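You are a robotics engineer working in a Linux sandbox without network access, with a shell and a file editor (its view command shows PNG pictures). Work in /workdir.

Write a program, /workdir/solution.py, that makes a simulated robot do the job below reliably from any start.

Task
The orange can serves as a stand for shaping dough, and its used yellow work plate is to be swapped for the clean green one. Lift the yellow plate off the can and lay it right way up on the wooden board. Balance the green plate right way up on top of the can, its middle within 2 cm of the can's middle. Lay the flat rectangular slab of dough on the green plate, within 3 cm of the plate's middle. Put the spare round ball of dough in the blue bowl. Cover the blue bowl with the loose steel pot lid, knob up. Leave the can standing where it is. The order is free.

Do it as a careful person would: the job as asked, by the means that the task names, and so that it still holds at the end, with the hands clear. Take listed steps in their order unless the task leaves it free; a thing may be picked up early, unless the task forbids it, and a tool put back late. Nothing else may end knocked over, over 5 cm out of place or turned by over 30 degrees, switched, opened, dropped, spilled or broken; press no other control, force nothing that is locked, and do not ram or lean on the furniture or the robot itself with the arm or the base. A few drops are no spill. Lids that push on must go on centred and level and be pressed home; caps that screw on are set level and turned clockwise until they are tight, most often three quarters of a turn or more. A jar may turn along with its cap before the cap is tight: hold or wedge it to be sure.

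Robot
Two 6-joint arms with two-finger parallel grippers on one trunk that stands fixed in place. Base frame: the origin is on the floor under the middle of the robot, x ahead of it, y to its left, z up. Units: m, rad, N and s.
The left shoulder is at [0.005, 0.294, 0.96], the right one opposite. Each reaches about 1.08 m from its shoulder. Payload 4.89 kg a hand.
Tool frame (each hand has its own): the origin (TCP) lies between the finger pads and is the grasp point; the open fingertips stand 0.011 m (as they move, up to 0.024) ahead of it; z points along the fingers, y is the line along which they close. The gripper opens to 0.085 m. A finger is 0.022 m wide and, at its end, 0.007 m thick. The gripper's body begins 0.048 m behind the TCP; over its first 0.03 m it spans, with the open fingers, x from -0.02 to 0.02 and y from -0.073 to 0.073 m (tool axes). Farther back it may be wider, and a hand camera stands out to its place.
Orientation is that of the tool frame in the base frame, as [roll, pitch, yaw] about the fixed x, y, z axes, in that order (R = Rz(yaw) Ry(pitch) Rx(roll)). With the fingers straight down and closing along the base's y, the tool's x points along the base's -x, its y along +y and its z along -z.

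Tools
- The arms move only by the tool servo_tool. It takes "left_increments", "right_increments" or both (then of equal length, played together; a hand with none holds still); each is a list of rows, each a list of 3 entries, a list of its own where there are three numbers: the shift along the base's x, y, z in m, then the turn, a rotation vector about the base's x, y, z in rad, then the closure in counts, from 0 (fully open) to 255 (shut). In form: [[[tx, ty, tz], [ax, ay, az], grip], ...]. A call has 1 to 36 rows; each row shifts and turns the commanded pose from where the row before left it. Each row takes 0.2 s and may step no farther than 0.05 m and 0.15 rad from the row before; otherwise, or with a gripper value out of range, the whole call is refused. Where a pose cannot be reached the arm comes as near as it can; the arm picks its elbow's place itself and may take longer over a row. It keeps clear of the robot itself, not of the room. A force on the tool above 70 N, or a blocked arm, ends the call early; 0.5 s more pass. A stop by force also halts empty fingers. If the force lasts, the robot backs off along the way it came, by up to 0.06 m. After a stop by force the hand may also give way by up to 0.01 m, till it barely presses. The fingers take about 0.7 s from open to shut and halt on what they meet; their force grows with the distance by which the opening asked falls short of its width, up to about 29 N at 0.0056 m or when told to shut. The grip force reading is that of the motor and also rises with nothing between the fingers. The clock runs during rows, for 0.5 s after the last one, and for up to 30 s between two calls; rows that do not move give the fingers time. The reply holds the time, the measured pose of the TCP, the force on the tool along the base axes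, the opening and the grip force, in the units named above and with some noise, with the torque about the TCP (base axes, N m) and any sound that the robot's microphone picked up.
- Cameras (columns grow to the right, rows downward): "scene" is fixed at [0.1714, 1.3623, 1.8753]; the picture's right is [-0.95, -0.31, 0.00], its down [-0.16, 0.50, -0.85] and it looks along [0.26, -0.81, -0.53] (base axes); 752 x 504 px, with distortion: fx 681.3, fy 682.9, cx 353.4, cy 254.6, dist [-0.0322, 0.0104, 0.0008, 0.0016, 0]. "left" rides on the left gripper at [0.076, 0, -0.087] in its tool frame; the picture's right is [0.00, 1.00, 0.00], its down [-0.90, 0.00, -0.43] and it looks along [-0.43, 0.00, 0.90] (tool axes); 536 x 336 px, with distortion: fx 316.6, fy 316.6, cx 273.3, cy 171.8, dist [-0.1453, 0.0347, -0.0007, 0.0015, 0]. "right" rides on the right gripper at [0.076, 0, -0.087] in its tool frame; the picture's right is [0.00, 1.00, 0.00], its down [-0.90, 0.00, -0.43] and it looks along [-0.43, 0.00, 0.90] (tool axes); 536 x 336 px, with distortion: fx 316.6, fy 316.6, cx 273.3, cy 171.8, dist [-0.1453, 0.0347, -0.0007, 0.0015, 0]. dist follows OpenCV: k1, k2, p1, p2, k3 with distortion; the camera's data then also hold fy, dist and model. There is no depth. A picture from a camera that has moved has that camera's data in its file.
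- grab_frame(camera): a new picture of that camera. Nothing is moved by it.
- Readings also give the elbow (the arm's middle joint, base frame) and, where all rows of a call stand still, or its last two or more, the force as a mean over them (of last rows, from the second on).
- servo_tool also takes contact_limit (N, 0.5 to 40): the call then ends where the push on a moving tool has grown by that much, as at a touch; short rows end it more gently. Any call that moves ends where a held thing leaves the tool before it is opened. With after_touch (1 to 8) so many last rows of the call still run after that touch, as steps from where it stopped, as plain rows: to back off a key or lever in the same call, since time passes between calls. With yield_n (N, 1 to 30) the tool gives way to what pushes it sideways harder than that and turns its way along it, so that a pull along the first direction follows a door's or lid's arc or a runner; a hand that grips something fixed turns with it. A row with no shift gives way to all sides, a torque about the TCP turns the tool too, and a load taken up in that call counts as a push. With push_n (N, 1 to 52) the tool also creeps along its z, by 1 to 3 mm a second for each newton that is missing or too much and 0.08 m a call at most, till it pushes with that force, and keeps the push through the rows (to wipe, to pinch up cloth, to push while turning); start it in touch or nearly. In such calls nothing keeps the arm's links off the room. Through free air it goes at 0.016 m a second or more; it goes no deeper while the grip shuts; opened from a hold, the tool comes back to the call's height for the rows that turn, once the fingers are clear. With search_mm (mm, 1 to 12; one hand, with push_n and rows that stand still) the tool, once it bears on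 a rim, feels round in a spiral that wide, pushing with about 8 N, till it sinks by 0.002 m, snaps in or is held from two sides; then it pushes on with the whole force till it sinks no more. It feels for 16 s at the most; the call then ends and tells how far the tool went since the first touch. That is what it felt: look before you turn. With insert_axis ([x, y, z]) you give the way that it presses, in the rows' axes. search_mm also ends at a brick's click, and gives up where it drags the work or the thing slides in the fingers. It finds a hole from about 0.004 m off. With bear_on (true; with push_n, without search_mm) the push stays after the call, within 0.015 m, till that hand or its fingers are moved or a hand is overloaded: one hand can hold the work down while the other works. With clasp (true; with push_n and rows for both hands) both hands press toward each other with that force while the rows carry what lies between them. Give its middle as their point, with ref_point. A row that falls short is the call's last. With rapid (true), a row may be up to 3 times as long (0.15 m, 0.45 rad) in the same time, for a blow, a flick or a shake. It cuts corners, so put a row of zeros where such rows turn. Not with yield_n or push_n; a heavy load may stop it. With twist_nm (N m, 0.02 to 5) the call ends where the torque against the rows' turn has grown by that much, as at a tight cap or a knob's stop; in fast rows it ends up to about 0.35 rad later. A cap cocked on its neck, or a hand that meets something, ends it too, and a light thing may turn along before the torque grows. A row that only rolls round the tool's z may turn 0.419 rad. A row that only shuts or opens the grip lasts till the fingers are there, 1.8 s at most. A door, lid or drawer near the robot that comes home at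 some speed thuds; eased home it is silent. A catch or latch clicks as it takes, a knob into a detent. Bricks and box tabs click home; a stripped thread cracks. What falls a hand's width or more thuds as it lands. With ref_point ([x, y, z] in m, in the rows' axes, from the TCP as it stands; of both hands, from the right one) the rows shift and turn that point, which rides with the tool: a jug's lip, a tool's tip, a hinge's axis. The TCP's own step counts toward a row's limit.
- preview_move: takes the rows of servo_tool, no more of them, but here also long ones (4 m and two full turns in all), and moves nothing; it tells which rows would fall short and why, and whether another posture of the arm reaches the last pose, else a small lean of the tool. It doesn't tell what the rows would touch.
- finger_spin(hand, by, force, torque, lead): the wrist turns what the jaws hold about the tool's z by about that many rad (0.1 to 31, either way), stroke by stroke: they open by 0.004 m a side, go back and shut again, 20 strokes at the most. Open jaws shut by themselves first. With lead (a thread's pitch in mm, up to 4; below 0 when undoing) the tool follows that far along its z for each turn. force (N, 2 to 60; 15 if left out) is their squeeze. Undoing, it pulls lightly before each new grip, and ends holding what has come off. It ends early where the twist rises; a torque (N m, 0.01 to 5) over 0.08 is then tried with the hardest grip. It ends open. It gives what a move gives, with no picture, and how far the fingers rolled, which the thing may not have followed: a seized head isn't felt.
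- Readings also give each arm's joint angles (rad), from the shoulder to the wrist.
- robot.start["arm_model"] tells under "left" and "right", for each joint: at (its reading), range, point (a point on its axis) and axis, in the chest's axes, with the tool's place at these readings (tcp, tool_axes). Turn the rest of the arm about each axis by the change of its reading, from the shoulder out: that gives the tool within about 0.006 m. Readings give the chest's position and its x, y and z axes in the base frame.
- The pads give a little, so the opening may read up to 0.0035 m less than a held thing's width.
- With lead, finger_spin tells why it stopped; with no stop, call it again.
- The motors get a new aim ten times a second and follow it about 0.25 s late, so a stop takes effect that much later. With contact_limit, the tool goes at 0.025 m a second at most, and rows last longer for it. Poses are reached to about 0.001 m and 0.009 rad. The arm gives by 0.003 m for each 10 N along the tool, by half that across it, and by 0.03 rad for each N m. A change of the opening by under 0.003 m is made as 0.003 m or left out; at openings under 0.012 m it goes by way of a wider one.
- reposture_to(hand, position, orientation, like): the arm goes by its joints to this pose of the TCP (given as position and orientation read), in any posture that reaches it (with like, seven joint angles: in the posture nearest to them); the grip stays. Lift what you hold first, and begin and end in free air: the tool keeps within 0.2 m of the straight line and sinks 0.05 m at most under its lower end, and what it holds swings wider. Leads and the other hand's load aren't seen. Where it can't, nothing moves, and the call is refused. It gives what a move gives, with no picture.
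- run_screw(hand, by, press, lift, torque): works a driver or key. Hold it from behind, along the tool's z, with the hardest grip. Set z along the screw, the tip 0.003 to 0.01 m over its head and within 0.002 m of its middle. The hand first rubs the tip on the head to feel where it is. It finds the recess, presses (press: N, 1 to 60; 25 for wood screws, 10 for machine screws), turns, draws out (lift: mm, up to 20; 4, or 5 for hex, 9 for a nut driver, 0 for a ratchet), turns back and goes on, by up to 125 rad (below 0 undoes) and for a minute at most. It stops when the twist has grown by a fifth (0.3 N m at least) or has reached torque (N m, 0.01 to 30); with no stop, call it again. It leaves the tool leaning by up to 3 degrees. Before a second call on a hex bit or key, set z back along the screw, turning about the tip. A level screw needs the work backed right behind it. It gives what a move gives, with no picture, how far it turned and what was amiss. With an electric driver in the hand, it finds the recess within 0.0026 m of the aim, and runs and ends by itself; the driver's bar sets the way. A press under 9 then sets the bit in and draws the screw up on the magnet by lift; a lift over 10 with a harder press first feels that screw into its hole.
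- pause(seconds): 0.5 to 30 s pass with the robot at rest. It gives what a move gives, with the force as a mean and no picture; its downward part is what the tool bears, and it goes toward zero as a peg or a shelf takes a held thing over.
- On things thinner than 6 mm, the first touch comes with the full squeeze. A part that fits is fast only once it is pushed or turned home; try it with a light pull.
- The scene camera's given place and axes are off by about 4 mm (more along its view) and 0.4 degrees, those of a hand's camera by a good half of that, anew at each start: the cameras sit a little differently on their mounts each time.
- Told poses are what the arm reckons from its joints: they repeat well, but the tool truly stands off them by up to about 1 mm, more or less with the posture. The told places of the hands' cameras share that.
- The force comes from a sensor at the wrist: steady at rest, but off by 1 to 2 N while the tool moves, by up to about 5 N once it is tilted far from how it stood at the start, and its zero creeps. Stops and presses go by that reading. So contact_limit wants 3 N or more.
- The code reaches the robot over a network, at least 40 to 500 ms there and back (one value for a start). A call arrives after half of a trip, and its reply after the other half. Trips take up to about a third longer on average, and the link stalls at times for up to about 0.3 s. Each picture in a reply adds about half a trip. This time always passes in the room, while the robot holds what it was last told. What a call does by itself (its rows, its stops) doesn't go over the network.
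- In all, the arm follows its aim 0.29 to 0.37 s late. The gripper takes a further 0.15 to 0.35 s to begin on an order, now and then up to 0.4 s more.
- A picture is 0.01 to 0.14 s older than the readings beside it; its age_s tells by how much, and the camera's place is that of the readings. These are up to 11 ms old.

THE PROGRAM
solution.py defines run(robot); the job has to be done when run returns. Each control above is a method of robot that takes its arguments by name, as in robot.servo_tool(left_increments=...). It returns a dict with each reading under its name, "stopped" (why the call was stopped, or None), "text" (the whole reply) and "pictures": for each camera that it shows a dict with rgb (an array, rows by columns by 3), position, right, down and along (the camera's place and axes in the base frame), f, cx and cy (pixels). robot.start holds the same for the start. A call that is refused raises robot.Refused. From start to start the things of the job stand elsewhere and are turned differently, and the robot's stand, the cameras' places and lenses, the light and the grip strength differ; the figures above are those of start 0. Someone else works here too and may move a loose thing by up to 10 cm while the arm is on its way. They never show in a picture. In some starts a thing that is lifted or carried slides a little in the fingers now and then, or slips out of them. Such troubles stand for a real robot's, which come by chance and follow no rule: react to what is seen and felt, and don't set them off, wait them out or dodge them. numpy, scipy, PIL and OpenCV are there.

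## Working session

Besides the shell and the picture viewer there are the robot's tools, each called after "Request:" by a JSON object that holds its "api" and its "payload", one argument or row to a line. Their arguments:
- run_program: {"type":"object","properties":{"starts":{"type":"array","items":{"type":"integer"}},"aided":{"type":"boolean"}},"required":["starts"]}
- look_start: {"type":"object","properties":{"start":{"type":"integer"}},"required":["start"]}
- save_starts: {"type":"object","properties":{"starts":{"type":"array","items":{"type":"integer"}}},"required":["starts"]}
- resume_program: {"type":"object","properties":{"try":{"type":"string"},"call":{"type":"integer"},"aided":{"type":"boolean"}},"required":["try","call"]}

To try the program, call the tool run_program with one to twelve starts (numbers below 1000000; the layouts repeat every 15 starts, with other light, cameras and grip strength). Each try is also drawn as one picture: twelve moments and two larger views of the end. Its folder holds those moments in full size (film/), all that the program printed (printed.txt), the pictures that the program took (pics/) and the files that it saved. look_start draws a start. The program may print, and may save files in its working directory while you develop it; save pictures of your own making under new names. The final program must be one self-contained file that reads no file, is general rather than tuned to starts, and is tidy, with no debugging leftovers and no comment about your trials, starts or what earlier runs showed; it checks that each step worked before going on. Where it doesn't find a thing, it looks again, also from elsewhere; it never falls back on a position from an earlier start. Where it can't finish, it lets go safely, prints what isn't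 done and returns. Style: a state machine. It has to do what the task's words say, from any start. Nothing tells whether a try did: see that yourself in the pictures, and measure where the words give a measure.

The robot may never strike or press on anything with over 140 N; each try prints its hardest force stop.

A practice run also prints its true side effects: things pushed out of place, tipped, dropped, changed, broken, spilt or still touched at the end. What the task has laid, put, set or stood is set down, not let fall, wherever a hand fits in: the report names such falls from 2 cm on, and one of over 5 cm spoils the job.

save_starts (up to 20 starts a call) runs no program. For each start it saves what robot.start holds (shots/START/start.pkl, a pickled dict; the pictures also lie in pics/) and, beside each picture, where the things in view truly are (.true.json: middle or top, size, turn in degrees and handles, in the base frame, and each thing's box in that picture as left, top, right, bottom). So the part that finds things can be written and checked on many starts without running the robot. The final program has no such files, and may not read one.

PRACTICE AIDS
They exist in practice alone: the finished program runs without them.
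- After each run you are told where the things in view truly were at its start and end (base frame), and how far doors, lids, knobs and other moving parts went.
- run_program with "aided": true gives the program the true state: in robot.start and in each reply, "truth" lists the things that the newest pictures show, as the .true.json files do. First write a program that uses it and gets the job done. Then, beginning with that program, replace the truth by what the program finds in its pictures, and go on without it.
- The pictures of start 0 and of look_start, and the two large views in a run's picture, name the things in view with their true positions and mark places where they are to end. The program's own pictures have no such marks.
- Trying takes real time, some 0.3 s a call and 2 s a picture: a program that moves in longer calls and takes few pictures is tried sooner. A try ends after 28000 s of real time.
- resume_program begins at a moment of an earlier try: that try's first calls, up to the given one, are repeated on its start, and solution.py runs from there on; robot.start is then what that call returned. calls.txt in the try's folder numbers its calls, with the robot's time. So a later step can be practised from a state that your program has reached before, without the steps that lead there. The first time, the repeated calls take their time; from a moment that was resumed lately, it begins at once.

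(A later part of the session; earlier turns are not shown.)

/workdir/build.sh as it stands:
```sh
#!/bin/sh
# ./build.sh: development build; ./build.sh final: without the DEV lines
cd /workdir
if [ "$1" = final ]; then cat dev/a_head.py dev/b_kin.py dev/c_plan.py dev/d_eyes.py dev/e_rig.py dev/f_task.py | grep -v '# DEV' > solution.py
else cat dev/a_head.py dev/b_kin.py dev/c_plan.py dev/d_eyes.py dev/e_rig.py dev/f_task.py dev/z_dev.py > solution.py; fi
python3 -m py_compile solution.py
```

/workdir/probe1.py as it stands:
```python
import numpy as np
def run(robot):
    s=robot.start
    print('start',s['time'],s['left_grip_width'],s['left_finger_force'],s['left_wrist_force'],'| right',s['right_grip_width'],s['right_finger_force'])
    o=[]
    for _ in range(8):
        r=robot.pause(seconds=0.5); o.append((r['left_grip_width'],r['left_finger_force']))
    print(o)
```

Request:
{"api": "resume_program", "payload": {
  "try": "037_start415",
  "call": 127
}}

```text
start 415: the program ran to its end; ended at 212 s after 8 calls; force stops 0; side effects: dough ball broken; dough ball is still touched; picture: runs/041_start415/film.png
truly, at the start (base frame, m): fruit plate middle [0.63, -0.02, 1.026], turned -90.0 degrees; wooden board middle [0.576, 0.246, 0.908], turned 177.0 degrees; bread plate middle [0.6, -0.25, 0.964], turned -90.0 degrees; peach can middle [0.63, -0.02, 0.957], turned -90.0 degrees; dough slab middle [0.735, -0.216, 0.909], turned -158.0 degrees; dough ball middle [0.807, -0.127, 0.917], turned -91.0 degrees; soup bowl middle [0.6, -0.25, 0.931], turned -90.0 degrees; pot lid middle [0.795, 0.04, 0.922], turned -90.0 degrees; strainer middle [0.65, -0.423, 1.291], turned -90.0 degrees; silicone pot grip middle [0.4, -0.543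, 1.051], turned -90.0 degrees; silicone pot grip middle [0.4, -0.626, 1.051], turned -90.0 degrees; microwave door middle [0.378, -0.686, 1.391], turned to 0.0 degrees (shut 0.0, open 100.0)
truly, at the end (base frame, m): fruit plate middle [0.577, 0.255, 0.927], turned -60.0 degrees; wooden board middle [0.576, 0.246, 0.908], turned 177.0 degrees; bread plate middle [0.631, -0.02, 1.026], turned -81.0 degrees; peach can middle [0.63, -0.02, 0.957], turned -90.0 degrees; dough slab middle [0.631, -0.021, 1.033], turned -82.0 degrees; dough ball middle [0.806, -0.129, 0.917], turned -91.0 degrees; soup bowl middle [0.6, -0.25, 0.931], turned -90.0 degrees; pot lid middle [0.795, 0.04, 0.922], turned -90.0 degrees; spoon crock middle [0.945, -0.2, 0.975], turned -90.0 degrees; salt jar middle [0.96, -0.035, 0.975], turned -90.0 degrees; wooden spoon middle [0.897, -0.198, 1.05], turned -162.0 degrees; salt jar lid middle [0.96, -0.035, 1.066], turned -90.0 degrees; wooden spatula middle [0.944, -0.136, 1.073], turned -154.0 degrees; utensil unit top drawer middle [0.694, -0.215, 0.719], slid to 0.0 (shut 0.0, open 0.43); wooden spoon middle [0.995, -0.195, 1.054], turned -153.0 degrees; wooden spoon middle [0.951, -0.273, 1.089], turned -147.0 degrees
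truly, parts that move: microwave door turns from 0 (shut) to 100 (open) degrees: 0 at the start, 0 to 0 on the way, 0 at the end; utensil unit top drawer slides from 0 (shut) to 430 (open) mm: 0 at the start, 0 to 0 on the way, 0 at the end
start 202.6 0.0492 0.9 [-0.7, -1.3, 0.1] | right 0.0853 0.1
[(0.0492, 0.4), (0.0492, 1.3), (0.0492, 0.3), (0.0492, 0.6), (0.0492, 0.5), (0.0492, 1.1), (0.0492, 0.7), (0.0492, 0.3)]
```

Request:
{"api": "resume_program", "payload": {
  "try": "037_start415",
  "call": 133
}}

```text
start 415: the program ran to its end; ended at 218 s after 8 calls; force stops 0; side effects: dough ball broken; dough ball is still touched; picture: runs/042_start415/film.png
truly, at the start (base frame, m): fruit plate middle [0.63, -0.02, 1.026], turned -90.0 degrees; wooden board middle [0.576, 0.246, 0.908], turned 177.0 degrees; bread plate middle [0.6, -0.25, 0.964], turned -90.0 degrees; peach can middle [0.63, -0.02, 0.957], turned -90.0 degrees; dough slab middle [0.735, -0.216, 0.909], turned -158.0 degrees; dough ball middle [0.807, -0.127, 0.917], turned -91.0 degrees; soup bowl middle [0.6, -0.25, 0.931], turned -90.0 degrees; pot lid middle [0.795, 0.04, 0.922], turned -90.0 degrees; strainer middle [0.65, -0.423, 1.291], turned -90.0 degrees; silicone pot grip middle [0.4, -0.543, 1.051], turned -90.0 degrees; silicone pot grip middle [0.4, -0.626, 1.051], turned -90.0 degrees; microwave door middle [0.378, -0.686, 1.391], turned to 0.0 degrees (shut 0.0, open 100.0)
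truly, at the end (base frame, m): fruit plate middle [0.577, 0.255, 0.927], turned -60.0 degrees; wooden board middle [0.576, 0.246, 0.908], turned 177.0 degrees; bread plate middle [0.631, -0.02, 1.026], turned -81.0 degrees; peach can middle [0.63, -0.02, 0.957], turned -90.0 degrees; dough slab middle [0.631, -0.021, 1.033], turned -82.0 degrees; dough ball middle [0.806, -0.129, 0.917], turned -91.0 degrees; soup bowl middle [0.6, -0.25, 0.931], turned -90.0 degrees; pot lid middle [0.795, 0.04, 0.922], turned -90.0 degrees; spoon crock middle [0.945, -0.2, 0.975], turned -90.0 degrees; salt jar middle [0.96, -0.035, 0.975], turned -90.0 degrees; wooden spoon middle [0.897, -0.198, 1.05], turned -162.0 degrees; salt jar lid middle [0.96, -0.035, 1.066], turned -90.0 degrees; wooden spatula middle [0.944, -0.136, 1.073], turned -154.0 degrees; utensil unit top drawer middle [0.694, -0.215, 0.719], slid to 0.0 (shut 0.0, open 0.43); wooden spoon middle [0.995, -0.195, 1.054], turned -153.0 degrees; wooden spoon middle [0.951, -0.273, 1.089], turned -147.0 degrees
truly, parts that move: microwave door turns from 0 (shut) to 100 (open) degrees: 0 at the start, 0 to 0 on the way, 0 at the end; utensil unit top drawer slides from 0 (shut) to 430 (open) mm: 0 at the start, 0 to 0 on the way, 0 at the end
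start 209.7 0.046 3.1 [-1.2, -0.6, 3.0] | right 0.0853 0.1
[(0.046, 2.2), (0.046, 3.1), (0.046, 2.1), (0.046, 2.4), (0.046, 2.4), (0.046, 2.7), (0.046, 2.0), (0.046, 2.8)]
```

```bash
cd /workdir && cp solution.py probe1.py && ./build.sh final && cmp solution.py sol_final_037.py && echo restored; for r in 008 009 010 011 012 013 017 018 019 020 022 023 024 025 026 027 028 029; do for d in runs/${r}_*; do if grep -qi 'force\|squeez' $d/printed.txt 2>/dev/null || [ $(wc -l < $d/solution.py) -lt 400 ]; then echo "== $d $(wc -l < $d/solution.py) $(wc -c < $d/printed.txt)"; fi; done; done; head -c 1500 dev/ex7.py; head -c 900 dev/ex8.py; head -c 2000 dev/ex9.py
```

```text
restored
== runs/008_start2 64 321
== runs/009_start14 64 319
== runs/010_start14 61 260
== runs/017_start7 14 536
== runs/018_start7 15 120
== runs/019_start7 13 1046
== runs/020_start7 12 725
== runs/022_start7 3 11
== runs/023_start7 12 685
== runs/024_start7 3 11
== runs/025_start7 10 318
== runs/026_start7 10 261
== runs/027_start13 18 326
== runs/028_start13 7 355
== runs/029_start7 11 936
import sys,os
sys.path.insert(0,'/workdir')
def run(robot):
    here=os.getcwd(); os.chdir('/workdir')
    from st import S,restore,np
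    from t1 import mkjob
    os.chdir(here); S.log=lambda *a:None
    e,d=restore('021_start13',72); e.update(); job=mkjob(e); rig=job.rig; rig.robot=robot; h='left'; rig.asked[h]=0.0712
    tell=lambda: '%.1f/%.1f'%(1000*rig.width(h),rig.squeeze(h))
    play=rig.play
    def slow(hand,P,R,**k):
        for i in range(0,min(len(P),21),CH):
            s=play(hand,P[i:i+CH],R[i:i+CH],**k); print(i,rig.pose(h)[0].round(3),tell(),rig.reading[h+'_wrist_force'],s)
        raise SystemExit
    rig.play=slow
    try: job.carry()
    except SystemExit: pass
def run(robot):
    cnt=lambda w:int(round(255*(1-w/85.3)))
    tell=lambda q:'%.1f/%.1f%s'%(1000*q[h+'_grip_width'],q[h+'_finger_force'],'!' if q['stopped'] else '')
    row=lambda w,dz,n=1: robot.servo_tool(**{h+'_increments':[[[0,0,dz/n],[0,0,0],cnt(w)]]*n})
    for dz,w0,w in TESTS:
        out=[]
        for k in range(10):
            t=row(w0,0)['time']; a=row(w,dz*(-1)**k); b=robot.pause(seconds=1.0)
            out.append('%s(%.1f)%s'%(tell(a),a['time']-t,tell(b)))
        print(dz,w0,w,*out)

def run(robot):
    rnd=np.random.default_rng(int(1e4*abs(robot.start['left_position'][0]))+int(robot.start['pictures']['scene']['rgb'].sum())%1000)
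    job=Job(robot); rig=job.rig; T=job.things; job.begin()
    for name,asks in (('ball',(52.5,51,49.5)),('slab',(47.5,46.3,45))):
        for k,w in enumerate(asks):
          try:
            if not job.eyes.knows(name): break
            if k==0:
                h=max(HANDS,key=lambda h:rate_grasps(job.space(h,None,True),T[name],grasps(T[name]),'counter').max()+0.003*rnd.random())
                job.view(h,name,T[name].at(0.02)); job.eyes.look(*HANDS)
            tell=lambda: '%.1f/%.1f'%(1000*rig.width(h),rig.squeeze(h))
            th=T[name]; o=grasps(th); sc=rate_grasps(job.space(h),th,o,'counter')
            rel=np.degrees(np.arctan2(o.R[:,1,1],o.R[:,0,1]))
            if name=='ball': sc-=0.01*(np.abs((rel-rnd.uniform(0,180)+90)%180-90)>15)
            else: sc[o.width>0.08]=-np.inf
            for i in job.shortlist(h,o,sc):
                g=o[i]
                if job.travel(h,(way_out(name,g.p,g.R),g.R),float(g.width)): break
            else:
                log('R',name,'none'); break
            job.eyes.look(*HANDS); g=g.following(th,T[name]); th=T[name]
            rig.straight(h,way_out(name,g.p,g.R),g.R,0.01); rig.straight(h,g.p,g.R,0.01); rig.picture(h); t0=dict(DEV['raw'][name]); n0=DEV['n']
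            s=rig.open_to(h,w/1000); out=['%s n%d dir %3d lean %2d ask %.1f'%(name,n0,(rel[i]-t0['yaw']-91)%180,np.degrees(np.arccos(-g.R[2,2])),w),tell()+'!'*bool(s)]
            f=rig.mean_squeeze(h); out.append('> %.1f/%.1f |'%(1000*rig.width(h),f)); rig.asked[h]=rig.width(h)
            for dz,pace in ((0.018,0.005),(0.045,0.024),(0.02,0.024),(0.045,0.024),(0.02,0.024),(0.045,0.024),(0.02,0.024)):
                s=rig.straight(h,g.p+dz*UP,g.R,pace); out.append('%.1f'%rig.squeeze(h)+'!'*bool(s))
            rig.picture(h); t=DEV['raw'][name]; out.append('w %.1f sank %.0f tilt %s'%(1000*rig.width(h),1000*
```

```bash
cd /workdir && for r in 017_start7 019_start7 020_start7 023_start7 025_start7 026_start7 029_start7; do echo "=== $r"; cat runs/$r/solution.py | cut -c1-220; cat runs/$r/printed.txt; done; grep -h '^R' runs/030_*/log.txt | cut -c1-110 | sort | head -60
```

```text
=== 017_start7
def run(robot):
    h='right'
    def go(w,n=1):
        c=int(round(255*(1-w/0.0853)))
        r=robot.servo_tool(right_increments=[[[0,0,0],[0,0,0],c]]*n); a=(r[h+'_grip_width'],r[h+'_finger_force'],r['time'])
        r=robot.pause(seconds=0.6); b=(r[h+'_grip_width'],r[h+'_finger_force'])
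        print('%.1f: %.1f/%.1f %.1f/%.1f t%.1f'%(w*1e3,a[0]*1e3,a[1],b[0]*1e3,b[1],a[2]),end=' | ')
        return r
    print(robot.start['text'][:900])
    for w in (0.056,0.0525,0.049,0.0455,0.042): go(w)
    print()
    for w in (0.056,0.0525,0.049,0.0455,0.042,0.0385): r=go(w)
    print()
    for w in (0.056,0.0525,0.049,0.0455,0.042): go(w)
taken
56.0: 55.9/0.1 55.9/0.2 t149.0 | 52.5: 52.0/0.3 52.0/0.3 t152.0 | 49.0: 47.3/1.2 47.3/0.7 t155.0 | 45.5: 44.9/1.7 44.9/1.6 t157.6 | 42.0: 42.4/3.1 42.4/3.4 t160.2 | 
56.0: 56.4/0.0 56.4/0.1 t162.9 | 52.5: 52.4/0.0 52.4/0.1 t165.9 | 49.0: 49.6/1.0 49.6/1.1 t168.8 | 45.5: 48.8/8.6 44.9/2.3 t171.6 | 42.0: 45.6/0.0 41.5/1.1 t174.8 | 38.5: 39.1/2.6 38.9/1.2 t178.1 | 
56.0: 55.9/0.1 55.9/0.1 t180.9 | 52.5: 52.8/0.0 52.8/0.1 t183.8 | 49.0: 48.8/0.0 48.8/0.0 t186.4 | 45.5: 46.0/0.0 46.0/0.0 t189.3 | 42.0: 42.4/0.4 42.0/0.5 t192.4 | === 019_start7
def run(robot):
    h='right'
    def go(w,n=3,shift=0.0,rows=1):
        c=int(round(255*(1-w/0.0853)))
        r=robot.servo_tool(right_increments=[[[0,0,shift],[0,0,0],c]]*rows); t0=r['time']
        o='%.1f: %.1f/%.1f'%(w*1e3,r[h+'_grip_width']*1e3,r[h+'_finger_force'])
        for _ in range(n):
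            r=robot.pause(seconds=0.5)
            o+=' %.1f/%.1f'%(r[h+'_grip_width']*1e3,r[h+'_finger_force'])
        print(o,'t %.1f'%t0)
    for w in (0.066,0.0625,0.059,0.0555,0.07,0.0555,0.07,0.0555,0.0525,0.049): go(w,2)
    for w in (0.0455,0.0455,0.042,0.042): go(w,6)
    for w in (0.056,0.0455,0.056,0.0455,0.07,0.0455,0.07,0.0455): go(w,2)
66.0: 66.0/0.0 66.0/0.1 66.0/0.1 t 148.8
62.5: 61.9/0.2 61.9/0.0 61.9/0.1 t 152.9
59.0: 59.2/0.0 59.2/0.0 59.2/0.1 t 157.0
55.5: 55.2/0.1 55.2/0.0 55.2/0.0 t 161.1
70.0: 70.1/0.1 70.1/0.0 70.1/0.0 t 164.9
55.5: 55.2/0.2 55.2/0.1 55.2/0.0 t 168.8
70.0: 70.1/0.1 70.1/0.0 70.1/0.1 t 172.9
55.5: 55.2/0.0 55.2/0.1 55.2/0.0 t 176.9
52.5: 52.0/0.2 52.0/0.1 52.0/0.3 t 181.0
49.0: 47.3/1.4 47.3/1.0 47.3/1.1 t 185.1
45.5: 44.9/1.4 44.9/2.0 44.9/1.7 44.9/1.8 44.9/1.8 44.9/1.9 44.9/1.6 t 188.7
45.5: 44.9/2.0 44.9/2.2 44.9/2.1 44.9/2.2 44.9/1.5 44.9/1.6 44.9/1.8 t 197.0
42.0: 42.4/3.4 42.4/3.8 42.4/3.3 42.4/3.6 42.4/3.3 42.4/3.9 42.4/4.0 t 205.8
42.0: 42.4/3.9 42.4/4.0 42.4/3.6 42.4/3.5 42.4/3.4 42.4/4.0 42.4/3.9 t 214.2
56.0: 56.4/0.1 56.4/0.0 56.4/0.1 t 223.1
45.5: 46.0/1.3 46.0/1.4 46.0/1.6 t 227.0
56.0: 55.6/0.2 55.6/0.0 55.6/0.1 t 230.9
45.5: 43.7/3.1 43.7/2.9 43.7/3.1 t 234.8
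70.0: 69.6/0.0 69.6/0.0 69.6/0.1 t 238.9
45.5: 44.9/1.5 44.9/1.7 44.9/2.0 t 243.0
70.0: 69.6/0.0 69.6/0.2 69.6/0.1 t 246.8
45.5: 44.4/1.6 44.4/2.3 44.4/2.3 t 250.7
=== 020_start7
def run(robot):
    h='right'
    def go(w,pause=True):
        c=int(round(255*(1-w/0.0853)))
        r=robot.servo_tool(right_increments=[[[0,0,0],[0,0,0],c]]); a=r[h+'_grip_width']; f=r[h+'_finger_force']
        if not pause: return
        r=robot.pause(seconds=0.6); b=r[h+'_grip_width']
        print('%s%.1f/%.1f'%('(%.1f/%.1f)'%(a*1e3,f) if abs(a-b)>0.0005 else '',b*1e3,r[h+'_finger_force']),end=' ')
    for ask in (0.0465,0.0455,0.0445,0.0435,0.0425):
        print('\nask',ask,end=': ')
        for k in range(14):
            go(ask); go((0.07,0.061,0.053)[k%3],False)

ask 0.0465: 46.4/1.6 (47.3/2.0)46.8/1.0 46.0/0.9 46.4/1.2 46.8/0.8 46.0/1.2 45.6/1.1 46.0/1.0 46.4/1.0 46.8/0.8 46.8/0.9 46.4/1.0 45.6/1.5 45.6/1.0 
ask 0.0455: 45.1/2.0 45.6/1.0 46.0/1.2 44.9/1.6 45.6/0.4 44.9/1.8 44.9/1.0 44.9/1.3 44.9/1.0 44.9/0.8 45.1/1.7 45.6/0.9 46.0/1.0 46.0/0.9 
ask 0.0445: 43.7/2.2 44.9/0.7 43.9/1.5 43.7/1.9 43.7/1.7 43.9/1.7 44.4/0.9 44.9/0.9 43.7/1.5 43.7/1.7 43.9/1.5 (43.7/2.9)43.2/1.8 44.9/1.3 43.7/2.5 
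ask 0.0435: 43.9/1.4 43.9/2.1 42.0/3.1 42.0/2.7 42.0/3.1 43.7/2.1 42.4/2.6 43.9/1.9 43.7/1.5 42.8/2.3 42.4/2.7 43.9/1.5 42.0/3.0 43.9/1.8 
ask 0.0425: 41.3/3.7 43.2/1.9 42.8/1.9 41.3/3.3 43.2/2.5 42.4/1.5 (43.7/1.6)43.2/0.6 42.8/1.2 41.5/2.0 42.0/1.4 42.8/1.6 41.3/1.6 42.8/1.8 43.2/1.0 === 023_start7
def run(robot):
    h='right'; out=[]; t0=[0]
    def note(r): out.append('%.2f:%.1f/%.1f%s'%(r['time']-t0[0],1000*r[h+'_grip_width'],r[h+'_finger_force'],'!' if r.get('stopped') else '')); return r
    cnt=lambda w:int(round(255*(1-w/85.3)))
    def row(w,dz=0.0,n=1): return robot.servo_tool(**{h+'_increments':[[[0,0,dz/n],[0,0,0],cnt(w)]]*n})
    r=robot.preview_move(**{h+'_increments':[[[0,0,0.001],[0,0,0],40]]}); print(list(r))
    fast=(lambda: robot.preview_move(**{h+'_increments':[[[0,0,0.001],[0,0,0],40]]})) if h+'_grip_width' in r else (lambda: robot.grab_frame(camera=h))
    for k in range(8):
        t0[0]=row(72 if k<4 else 85)['time']
        note(row(47.3,0.0002*(-1)**k))
        for i in range(6): note(fast())
        print(' '.join(out)); out.clear()
['stopped', 'text', 'every row is in reach', 'pictures']
Traceback (most recent call last):
  File "solution.py", line 11, in run
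    for i in range(6): note(fast())
                       ~~~~^^^^^^^^
  File "solution.py", line 3, in note
    def note(r): out.append('%.2f:%.1f/%.1f%s'%(r['time']-t0[0],1000*r[h+'_grip_width'],r[h+'_finger_force'],'!' if r.get('stopped') else '')); return r
                                                ~^^^^^^^^
KeyError: 'time'
=== 025_start7
ASKS=[64,60,56.5,53,49.5]
import numpy as np
def run(robot):
    h='right'; out=[]
    cnt=lambda w:int(round(255*(1-w/85.3)))
    def row(w,dz=0.0,n=1): return robot.servo_tool(**{h+'_increments':[[[0,0,dz/n],[0,0,0],cnt(w)]]*n})
    t=robot.start['time']
    for w in ASKS:
        r=row(w); dt=r['time']-t; rs=[robot.pause(seconds=0.5) for _ in range(3)]; t=rs[-1]['time']
        print(w,'dt %.1f'%dt,' '.join('%.1f/%.1f'%(1000*q[h+'_grip_width'],q[h+'_finger_force']) for q in [r]+rs),rs[-1][h+'_wrist_force'])
64 dt 1.5 63.6/0.0 63.6/0.1 63.6/0.1 63.6/0.2 [-0.3, 0.6, 0.4]
60 dt 1.7 59.5/0.0 59.5/0.1 59.5/0.0 59.5/0.0 [-0.2, 0.5, 0.4]
56.5 dt 1.6 56.9/0.8 56.9/0.6 56.9/0.4 56.9/0.4 [-0.2, 0.2, 0.5]
53 dt 1.5 52.0/2.1 51.6/1.6 51.6/2.0 51.6/1.7 [0.1, 0.3, 1.6]
49.5 dt 1.2 49.6/2.5 49.9/2.7 49.9/2.5 49.9/2.5 [-0.3, 0.5, 1.1]
=== 026_start7
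ASKS=[58,53.5,50.4,47.3]
import numpy as np
def run(robot):
    h='right'; out=[]
    cnt=lambda w:int(round(255*(1-w/85.3)))
    def row(w,dz=0.0,n=1): return robot.servo_tool(**{h+'_increments':[[[0,0,dz/n],[0,0,0],cnt(w)]]*n})
    t=robot.start['time']
    for w in ASKS:
        r=row(w); dt=r['time']-t; rs=[robot.pause(seconds=0.5) for _ in range(3)]; t=rs[-1]['time']
        print(w,'dt %.1f'%dt,' '.join('%.1f/%.1f'%(1000*q[h+'_grip_width'],q[h+'_finger_force']) for q in [r]+rs),rs[-1][h+'_wrist_force'])
58 dt 1.5 57.6/0.0 57.6/0.1 57.6/0.1 57.6/0.2 [-0.3, 0.6, 0.4]
53.5 dt 1.3 51.6/19.5 54.0/1.4 54.0/0.7 54.0/0.4 [-0.1, 0.3, -0.1]
50.4 dt 1.9 51.2/0.4 51.2/0.9 51.2/1.2 51.2/1.5 [-0.6, 0.1, -0.5]
47.3 dt 2.3 52.0/1.5 47.3/2.0 47.5/2.5 47.5/2.3 [-0.4, 0.6, 1.2]
=== 029_start7
h='right'; TESTS=[(0.0003,72,51),(0.0003,61,51),(0,72,51),(0,61,51)]
def run(robot):
    cnt=lambda w:int(round(255*(1-w/85.3)))
    tell=lambda q:'%.1f/%.1f%s'%(1000*q[h+'_grip_width'],q[h+'_finger_force'],'!' if q['stopped'] else '')
    row=lambda w,dz,n=1: robot.servo_tool(**{h+'_increments':[[[0,0,dz/n],[0,0,0],cnt(w)]]*n})
    for dz,w0,w in TESTS:
        out=[]
        for k in range(10):
            t=row(w0,0)['time']; a=row(w,dz*(-1)**k); b=robot.pause(seconds=1.0)
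            out.append('%s(%.1f)%s'%(tell(a),a['time']-t,tell(b)))
        print(dz,w0,w,*out)
0.0003 72 51 51.6/1.6(1.6)51.6/1.4 51.6/2.4(1.4)51.2/2.0 49.6/3.4(1.6)49.6/2.5 51.2/2.7(1.5)51.2/1.7 49.9/2.7(1.8)49.9/2.4 51.6/2.6(1.7)51.6/1.3 49.6/3.5(1.7)49.2/2.6 49.9/2.3(2.0)49.9/2.4 51.2/1.9(1.7)51.2/1.0 50.8/0.4!(2.4)50.8/0.8
0.0003 61 51 48.0/17.2(1.5)51.2/0.7 50.4/1.3(1.7)50.4/1.2 50.8/0.9(1.7)50.8/1.4 51.2/1.3(1.5)50.8/0.4 50.4/1.6(1.6)49.9/0.7 50.4/1.1(1.6)50.4/0.5 49.9/1.0(1.7)49.9/0.7 50.4/1.0!(1.9)50.4/0.9 50.4/1.8(1.5)49.9/0.3 51.2/0.4(1.4)51.2/0.7
0 72 51 48.4/17.6(1.5)50.8/0.4 51.2/1.3(1.4)51.2/0.8 50.8/0.1!(2.4)50.8/0.3 51.2/0.6(1.4)51.2/1.0 51.2/0.0!(2.0)51.2/0.1 51.2/0.9!(2.5)50.8/0.5 50.8/0.6!(2.2)50.8/0.9 51.2/0.5(1.7)51.2/0.2 50.8/0.5!(2.2)50.8/0.5 51.2/0.9(1.7)51.2/0.6
0 61 51 51.2/0.4!(2.0)50.8/0.3 50.8/0.6!(2.0)50.8/0.3 51.2/0.9(1.4)51.2/0.3 49.9/2.2(1.4)49.6/1.0 51.2/1.5(1.4)50.8/0.6 50.8/0.1!(2.2)50.8/0.3 50.8/0.3!(2.1)50.8/0.9 51.2/1.0(1.4)51.2/0.2 50.8/0.4!(2.0)50.8/0.1 50.8/0.8(1.5)50.8/0.6
R ball n11 dir  40 lean 15 ask 52.5 52.9/1.6 > 52.9/0.9 | 0.6! 0.1 0.0 0.0 0.1 0.0 0.1 w 51.8 sank 22 tilt 160
R ball n11 dir  89 lean 14 ask 52.5 53.3/2.0 > 53.3/1.9 | 0.5 0.0 0.0 0.0 0.1 0.1 0.0 w 52.0 sank 20 tilt 13
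R ball n11 dir 100 lean  7 ask 52.5 52.9/1.7 > 53.3/1.8 | 0.1 0.0 0.0 0.0 0.0 0.1 0.0 w 52.2 sank 20 tilt 13
R ball n11 dir 110 lean 14 ask 52.5 52.4/0.5 > 52.4/0.5 | 0.3 0.0 0.4 0.0 0.0 0.0 0.2 w 52.4 sank 20 tilt 13
R ball n11 dir 110 lean 15 ask 52.5 52.4/0.6 > 52.4/0.2 | 0.0 0.1 0.2 0.1 0.1 0.1 0.0 w 52.4 sank 20 tilt 13
R ball n11 dir 120 lean 15 ask 52.5 52.4/0.0 > 52.4/0.1 | 0.1 0.2 0.0 0.1 0.0 0.1 0.1 w 52.0 sank 20 tilt 13
R ball n11 dir 120 lean 15 ask 52.5 52.4/0.3 > 52.4/0.5 | 0.5 0.0 0.1 0.0 0.1 0.2 0.0 w 52.4 sank 20 tilt 13
R ball n11 dir 160 lean  0 ask 52.5 52.8/0.8 > 52.8/0.9 | 0.1! 0.0 0.1 0.1 0.1 0.0 0.1 w 52.1 sank 20 tilt 13
R ball n17 dir  29 lean  0 ask 51.0 52.5/2.7! > 50.7/4.2 | 2.1 1.4 2.0 1.7 2.6 2.3 2.2 w 50.7 sank 2 tilt 11
R ball n17 dir  41 lean  0 ask 51.0 51.5/1.9! > 51.5/2.2 | 1.2 1.9 1.7 1.4 1.7 2.0 1.8 w 51.5 sank 0 tilt 161
R ball n17 dir  77 lean  0 ask 51.0 50.9/2.4 > 50.9/2.1 | 2.3 1.8 1.4 1.6 1.5 1.5 2.2 w 50.9 sank 0 tilt 13
R ball n17 dir  90 lean  7 ask 51.0 51.6/2.9 > 51.6/2.5 | 1.9 2.1 1.5 1.6 1.6 2.5 2.6 w 51.6 sank 0 tilt 13
R ball n17 dir 130 lean  7 ask 51.0 47.5/16.4 > 51.1/1.0 | 0.4 0.9 0.7 0.9 1.1 1.1 1.5 w 50.8 sank 0 tilt 14
R ball n17 dir 138 lean 10 ask 51.0 51.2/0.9! > 51.6/0.7 | 1.0 0.9 1.0 0.9 0.6 1.1 1.2 w 51.6 sank 0 tilt 14
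R ball n17 dir 148 lean 10 ask 51.0 51.2/2.0 > 51.2/2.6 | 2.0 1.6 2.2 2.2 1.5 2.0 1.5 w 50.8 sank 2 tilt 17
R ball n17 dir 155 lean 10 ask 51.0 52.0/1.7 > 52.0/1.9 | 1.0 1.4 1.8 1.3 2.0 1.5 1.8 w 51.6 sank 1 tilt 14
R ball n23 dir   0 lean  0 ask 49.5 50.7/3.7 > 50.7/2.6 | 2.8 2.4 2.6 2.8 2.8 2.9 2.5 w 50.7 sank 2 tilt 12
R ball n23 dir   7 lean  0 ask 49.5 49.1/5.3 > 49.1/5.4 | 4.9 4.8 5.0 4.3 5.1 4.4 4.5 w 48.8 sank 2 tilt 13
R ball n23 dir   7 lean  0 ask 49.5 50.9/3.4 > 50.9/3.6 | 2.6 3.1 2.8 2.9 3.1 3.0 3.0 w 50.4 sank 1 tilt 13
R ball n23 dir  70 lean 15 ask 49.5 50.4/2.3 > 50.4/2.0 | 1.4 1.1 0.9 1.2 1.1 1.0 1.5 w 49.9 sank 7 tilt 42
R ball n23 dir 101 lean  0 ask 49.5 50.0/2.5 > 50.4/2.8 | 2.3 1.8 2.3 2.5 2.1 1.6 1.4 w 50.0 sank 0 tilt 165
R ball n23 dir 102 lean  7 ask 49.5 50.8/3.0 > 50.8/3.3 | 2.4 1.8 2.3 2.6 2.3 2.5 2.0 w 50.4 sank 1 tilt 13
R ball n23 dir 116 lean  7 ask 49.5 49.9/1.0 > 49.6/0.9 | 0.4! 0.0 2.1 0.1 0.1 0.1 0.1 w 49.2 sank 20 tilt 13
R ball n23 dir 132 lean  7 ask 49.5 55.6/1.4! > 50.0/1.6 | 0.1 0.0 0.1 0.0 0.0 0.0 0.1 w 49.1 sank 20 tilt 13
R slab n31 dir 174 lean 30 ask 47.5 48.0/1.1 > 48.0/1.3 | 1.0! 0.0 0.0 0.0 0.1 0.1 0.0 w 47.3 sank 20 tilt 0
R slab n31 dir 177 lean 15 ask 47.5 48.1/1.4 > 48.1/0.9 | 0.8 0.9 1.0 0.8 0.7 0.4 0.4 w 47.5 sank 4 tilt 4
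R slab n31 dir 177 lean 37 ask 47.5 47.6/1.0 > 48.0/0.9 | 0.9! 0.1 0.1 0.1 0.0 0.0 0.0 w 47.6 sank 20 tilt 0
R slab n31 dir 178 lean  3 ask 47.5 46.8/1.2 > 46.8/1.4 | 0.8 0.8 0.0 0.0 0.0 0.2 0.1 w 46.4 sank 20 tilt 0
R slab n31 dir 178 lean  7 ask 47.5 46.8/1.5 > 46.4/0.8 | 1.2 0.9 0.7 0.5 0.6 0.6 1.2 w 46.4 sank 1 tilt 0
R slab n37 dir 176 lean 30 ask 46.3 47.3/1.9 > 47.3/1.7 | 1.7 1.9 1.8 2.1 1.8 1.6 2.0 w 46.8 sank 2 tilt 14
R slab n37 dir 176 lean 37 ask 46.3 46.3/1.3! > 46.3/0.6 | 1.6 0.0 0.0 0.0 0.1 0.1 0.1 w 46.1 sank 20 tilt 0
R slab n37 dir 177 lean 15 ask 46.3 46.4/1.9 > 46.4/2.0 | 1.4 2.1 1.6 1.5 1.6 1.6 1.0 w 46.4 sank 0 tilt 1
R slab n37 dir 178 lean  4 ask 46.3 45.4/1.8 > 45.4/2.1 | 1.2 1.8 1.7 1.6 1.3 1.8 1.2 w 44.6 sank 2 tilt 3
R slab n37 dir 178 lean  7 ask 46.3 46.8/1.3! > 46.4/0.9 | 0.8 0.6 0.4 0.5 0.7 1.5 0.6 w 46.4 sank 1 tilt 0
R slab n43 dir 176 lean 30 ask 45.0 46.4/2.5 > 46.4/2.2 | 2.4 2.0 2.3 2.3 2.2 1.8 2.0 w 46.0 sank 4 tilt 18
R slab n43 dir 177 lean 37 ask 45.0 45.6/1.5 > 45.6/1.5 | 1.0! 1.4 0.8 0.5 1.1 1.0 0.9 w 45.2 sank 3 tilt 3
R slab n43 dir 178 lean  7 ask 45.0 43.7/2.9 > 43.7/2.5 | 2.2 1.9 2.1 2.1 2.1 1.4 1.9 w 43.7 sank 1 tilt 1
R slab n43 dir 178 lean 15 ask 45.0 45.5/1.2! > 45.5/1.3 | 0.9 0.9 1.8 0.9 1.1 0.8 0.7 w 45.2 sank 2 tilt 4
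R slab n43 dir 179 lean  4 ask 45.0 45.7/1.7 > 45.7/2.2 | 1.4 0.5 1.7 1.3 1.5 1.1 1.3 w 45.7 sank 3 tilt 4
R slab none
R slab none
R slab none
```

```bash
cd /workdir && ls && cat build.sh && cmp solution.py sol_final_037.py; wc -l dev/*
```

```text
__pycache__
ba1.py
ba2.py
ba3.py
ballviews.pkl
ballviews2.pkl
build.sh
data.py
dbg.py
dev
dev_bak1
dev_bak2
dev_bak3
dev_bak4
dev_bak5
ed37.py
fake.py
feas.py
feas2.py
feas3.py
feas4.py
fin.py
first.py
fk.sh
geo.py
hard0.pkl
hard1.pkl
hard_after.txt
hard_before.txt
inb.py
kn.py
lidr.py
mont.py
ov.py
ovl.py
pics
poses.py
probe1.py
rep.sh
replay.py
room1.py
room2.py
room3.py
room4.py
room5.py
room6.py
rp.py
runs
seq.py
shots
show.py
sm.sh
sol_dev_016.py
sol_final_032.py
sol_final_036.py
sol_final_037.py
solution.py
st.py
start0
sub.py
swap.py
t1.py
t2.py
t3.py
tmp1.py
tmp2.py
tmp3.py
tmp4.py
tmp5.py
tmp6.py
tmp7.py
tmp8.py
truth.py
view
vis.py
wrap.py
z_dev_plain.py
#!/bin/sh
# ./build.sh: development build; ./build.sh final: without the DEV lines
cd /workdir
if [ "$1" = final ]; then cat dev/a_head.py dev/b_kin.py dev/c_plan.py dev/d_eyes.py dev/e_rig.py dev/f_task.py | grep -v '# DEV' > solution.py
else cat dev/a_head.py dev/b_kin.py dev/c_plan.py dev/d_eyes.py dev/e_rig.py dev/f_task.py dev/z_dev.py > solution.py; fi
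python3 -m py_compile solution.py
   117 dev/a_head.py
   257 dev/b_kin.py
    45 dev/base.py
   372 dev/c_plan.py
   660 dev/d_eyes.py
    33 dev/d_truth.py
    92 dev/e_rig.py
    26 dev/ex1.py
    51 dev/ex2.py
    16 dev/ex3.py
    30 dev/ex4.py
    29 dev/ex5.py
     9 dev/ex6.py
    17 dev/ex7.py
    10 dev/ex8.py
    32 dev/ex9.py
   601 dev/f_task.py
   276 dev/old_eyes.py
    35 dev/z_dev.py
  2708 total
```

```bash
cd /workdir && cat dev/e_rig.py
```

```text
# ---------------------------------------------------------------- the robot

MOST_ROWS = 36


class Setback(Exception):
    """A step did not go as planned."""


def paced(p, R, pace):
    """One pose a row along a path, easing in and out. `pace` (m a row) is one value or one for each pose."""
    spin = Rotation.from_matrix(R[1:] @ R[:-1].transpose(0, 2, 1)).magnitude()
    length = np.maximum(np.linalg.norm(np.diff(p, axis=0), axis=1), 0.3 * spin) + 1e-9
    gone = np.cumsum(length)
    pace = np.minimum(np.broadcast_to(pace, len(p))[1:], 0.008 + 0.5 * np.minimum(gone - length, gone[-1] - gone))
    clock = np.concatenate([[0], np.cumsum(length / pace)])
    ticks = np.linspace(0, clock[-1], int(np.ceil(clock[-1])) + 1)[1:]
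    points = np.column_stack([np.interp(ticks, clock, p[:, k]) for k in range(3)])
    return points, Slerp(clock, Rotation.from_matrix(R))(ticks).as_matrix()


class Rig:
    """The robot's controls in terms of poses, with its latest readings."""

    def __init__(self, robot):
        self.robot = robot
        self.reading = dict(robot.start)
        chest = np.array(self.reading["chest position"])
        self.arms = {hand: Arm(hand, self.reading["arm_model"][hand], chest) for hand in HANDS}
        self.asked = {hand: self.width(hand) for hand in HANDS}
        self.cradling = set()    # hands that keep whatever opening they have, since any correction is a jolt

    def pose(self, hand):
        return (np.array(self.reading[f"{hand}_position"]),
                Rotation.from_euler("xyz", self.reading[f"{hand}_orientation"]).as_matrix())

    def width(self, hand):
        return self.reading[f"{hand}_grip_width"]

    def squeeze(self, hand):
        return self.reading[f"{hand}_finger_force"]

    def steady_squeeze(self, hand):
        forces = []
        for _ in range(4):
            self.pause()
            forces.append(self.squeeze(hand))
        return np.median(forces)

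    def hull(self, hand, fingers=False):
        return self.arms[hand].hull(*self.pose(hand), self.width(hand), fingers)

    def picture(self, camera):
        return dev_shot(self, camera)  # DEV
        return self.robot.grab_frame(camera=camera)["pictures"][camera]

    def pause(self):
        self.reading.update(self.robot.pause(seconds=0.5))

    def ask(self, hand, width):
        """Sets the opening for the moves to come."""
        self.asked[hand] = width
        self.cradling.discard(hand)

    def play(self, hand, points, frames, **guards):
        """Moves through poses, one row each. Returns why it stopped early, or None."""
        p, R = self.pose(hand)
        shifts = np.diff(np.vstack([p, points]), axis=0)
        frames = np.concatenate([R[None], frames])
        turns = Rotation.from_matrix(frames[1:] @ frames[:-1].transpose(0, 2, 1)).as_rotvec()
        for first in range(0, len(shifts), MOST_ROWS):
            width = self.width(hand) if hand in self.cradling else self.asked[hand]
            closure = int(np.clip(round(255 * (1 - width / FULL_OPEN)), 0, 255))
            steps = zip(shifts[first:first + MOST_ROWS], turns[first:])
            rows = [[shift.tolist(), spin.tolist(), closure] for shift, spin in steps]
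            reply = self.robot.servo_tool(**{f"{hand}_increments": rows}, **guards)
            self.reading.update(reply)
            if reply["stopped"]:
                return reply["stopped"]
        return None

    def straight(self, hand, p, R, pace, **guards):
        return self.play(hand, *paced(*glide(self.pose(hand), (p, R)), pace), **guards)

    def open_to(self, hand, width, shift=0 * UP):
        """Sets the opening, shifting the tool meanwhile, and waits for the fingers."""
        self.ask(hand, width)
        p, R = self.pose(hand)
        rows = 4 if shift.any() else 1
        return self.play(hand, np.tile(p + shift, (rows, 1)), np.tile(R, (rows, 1, 1)))
```

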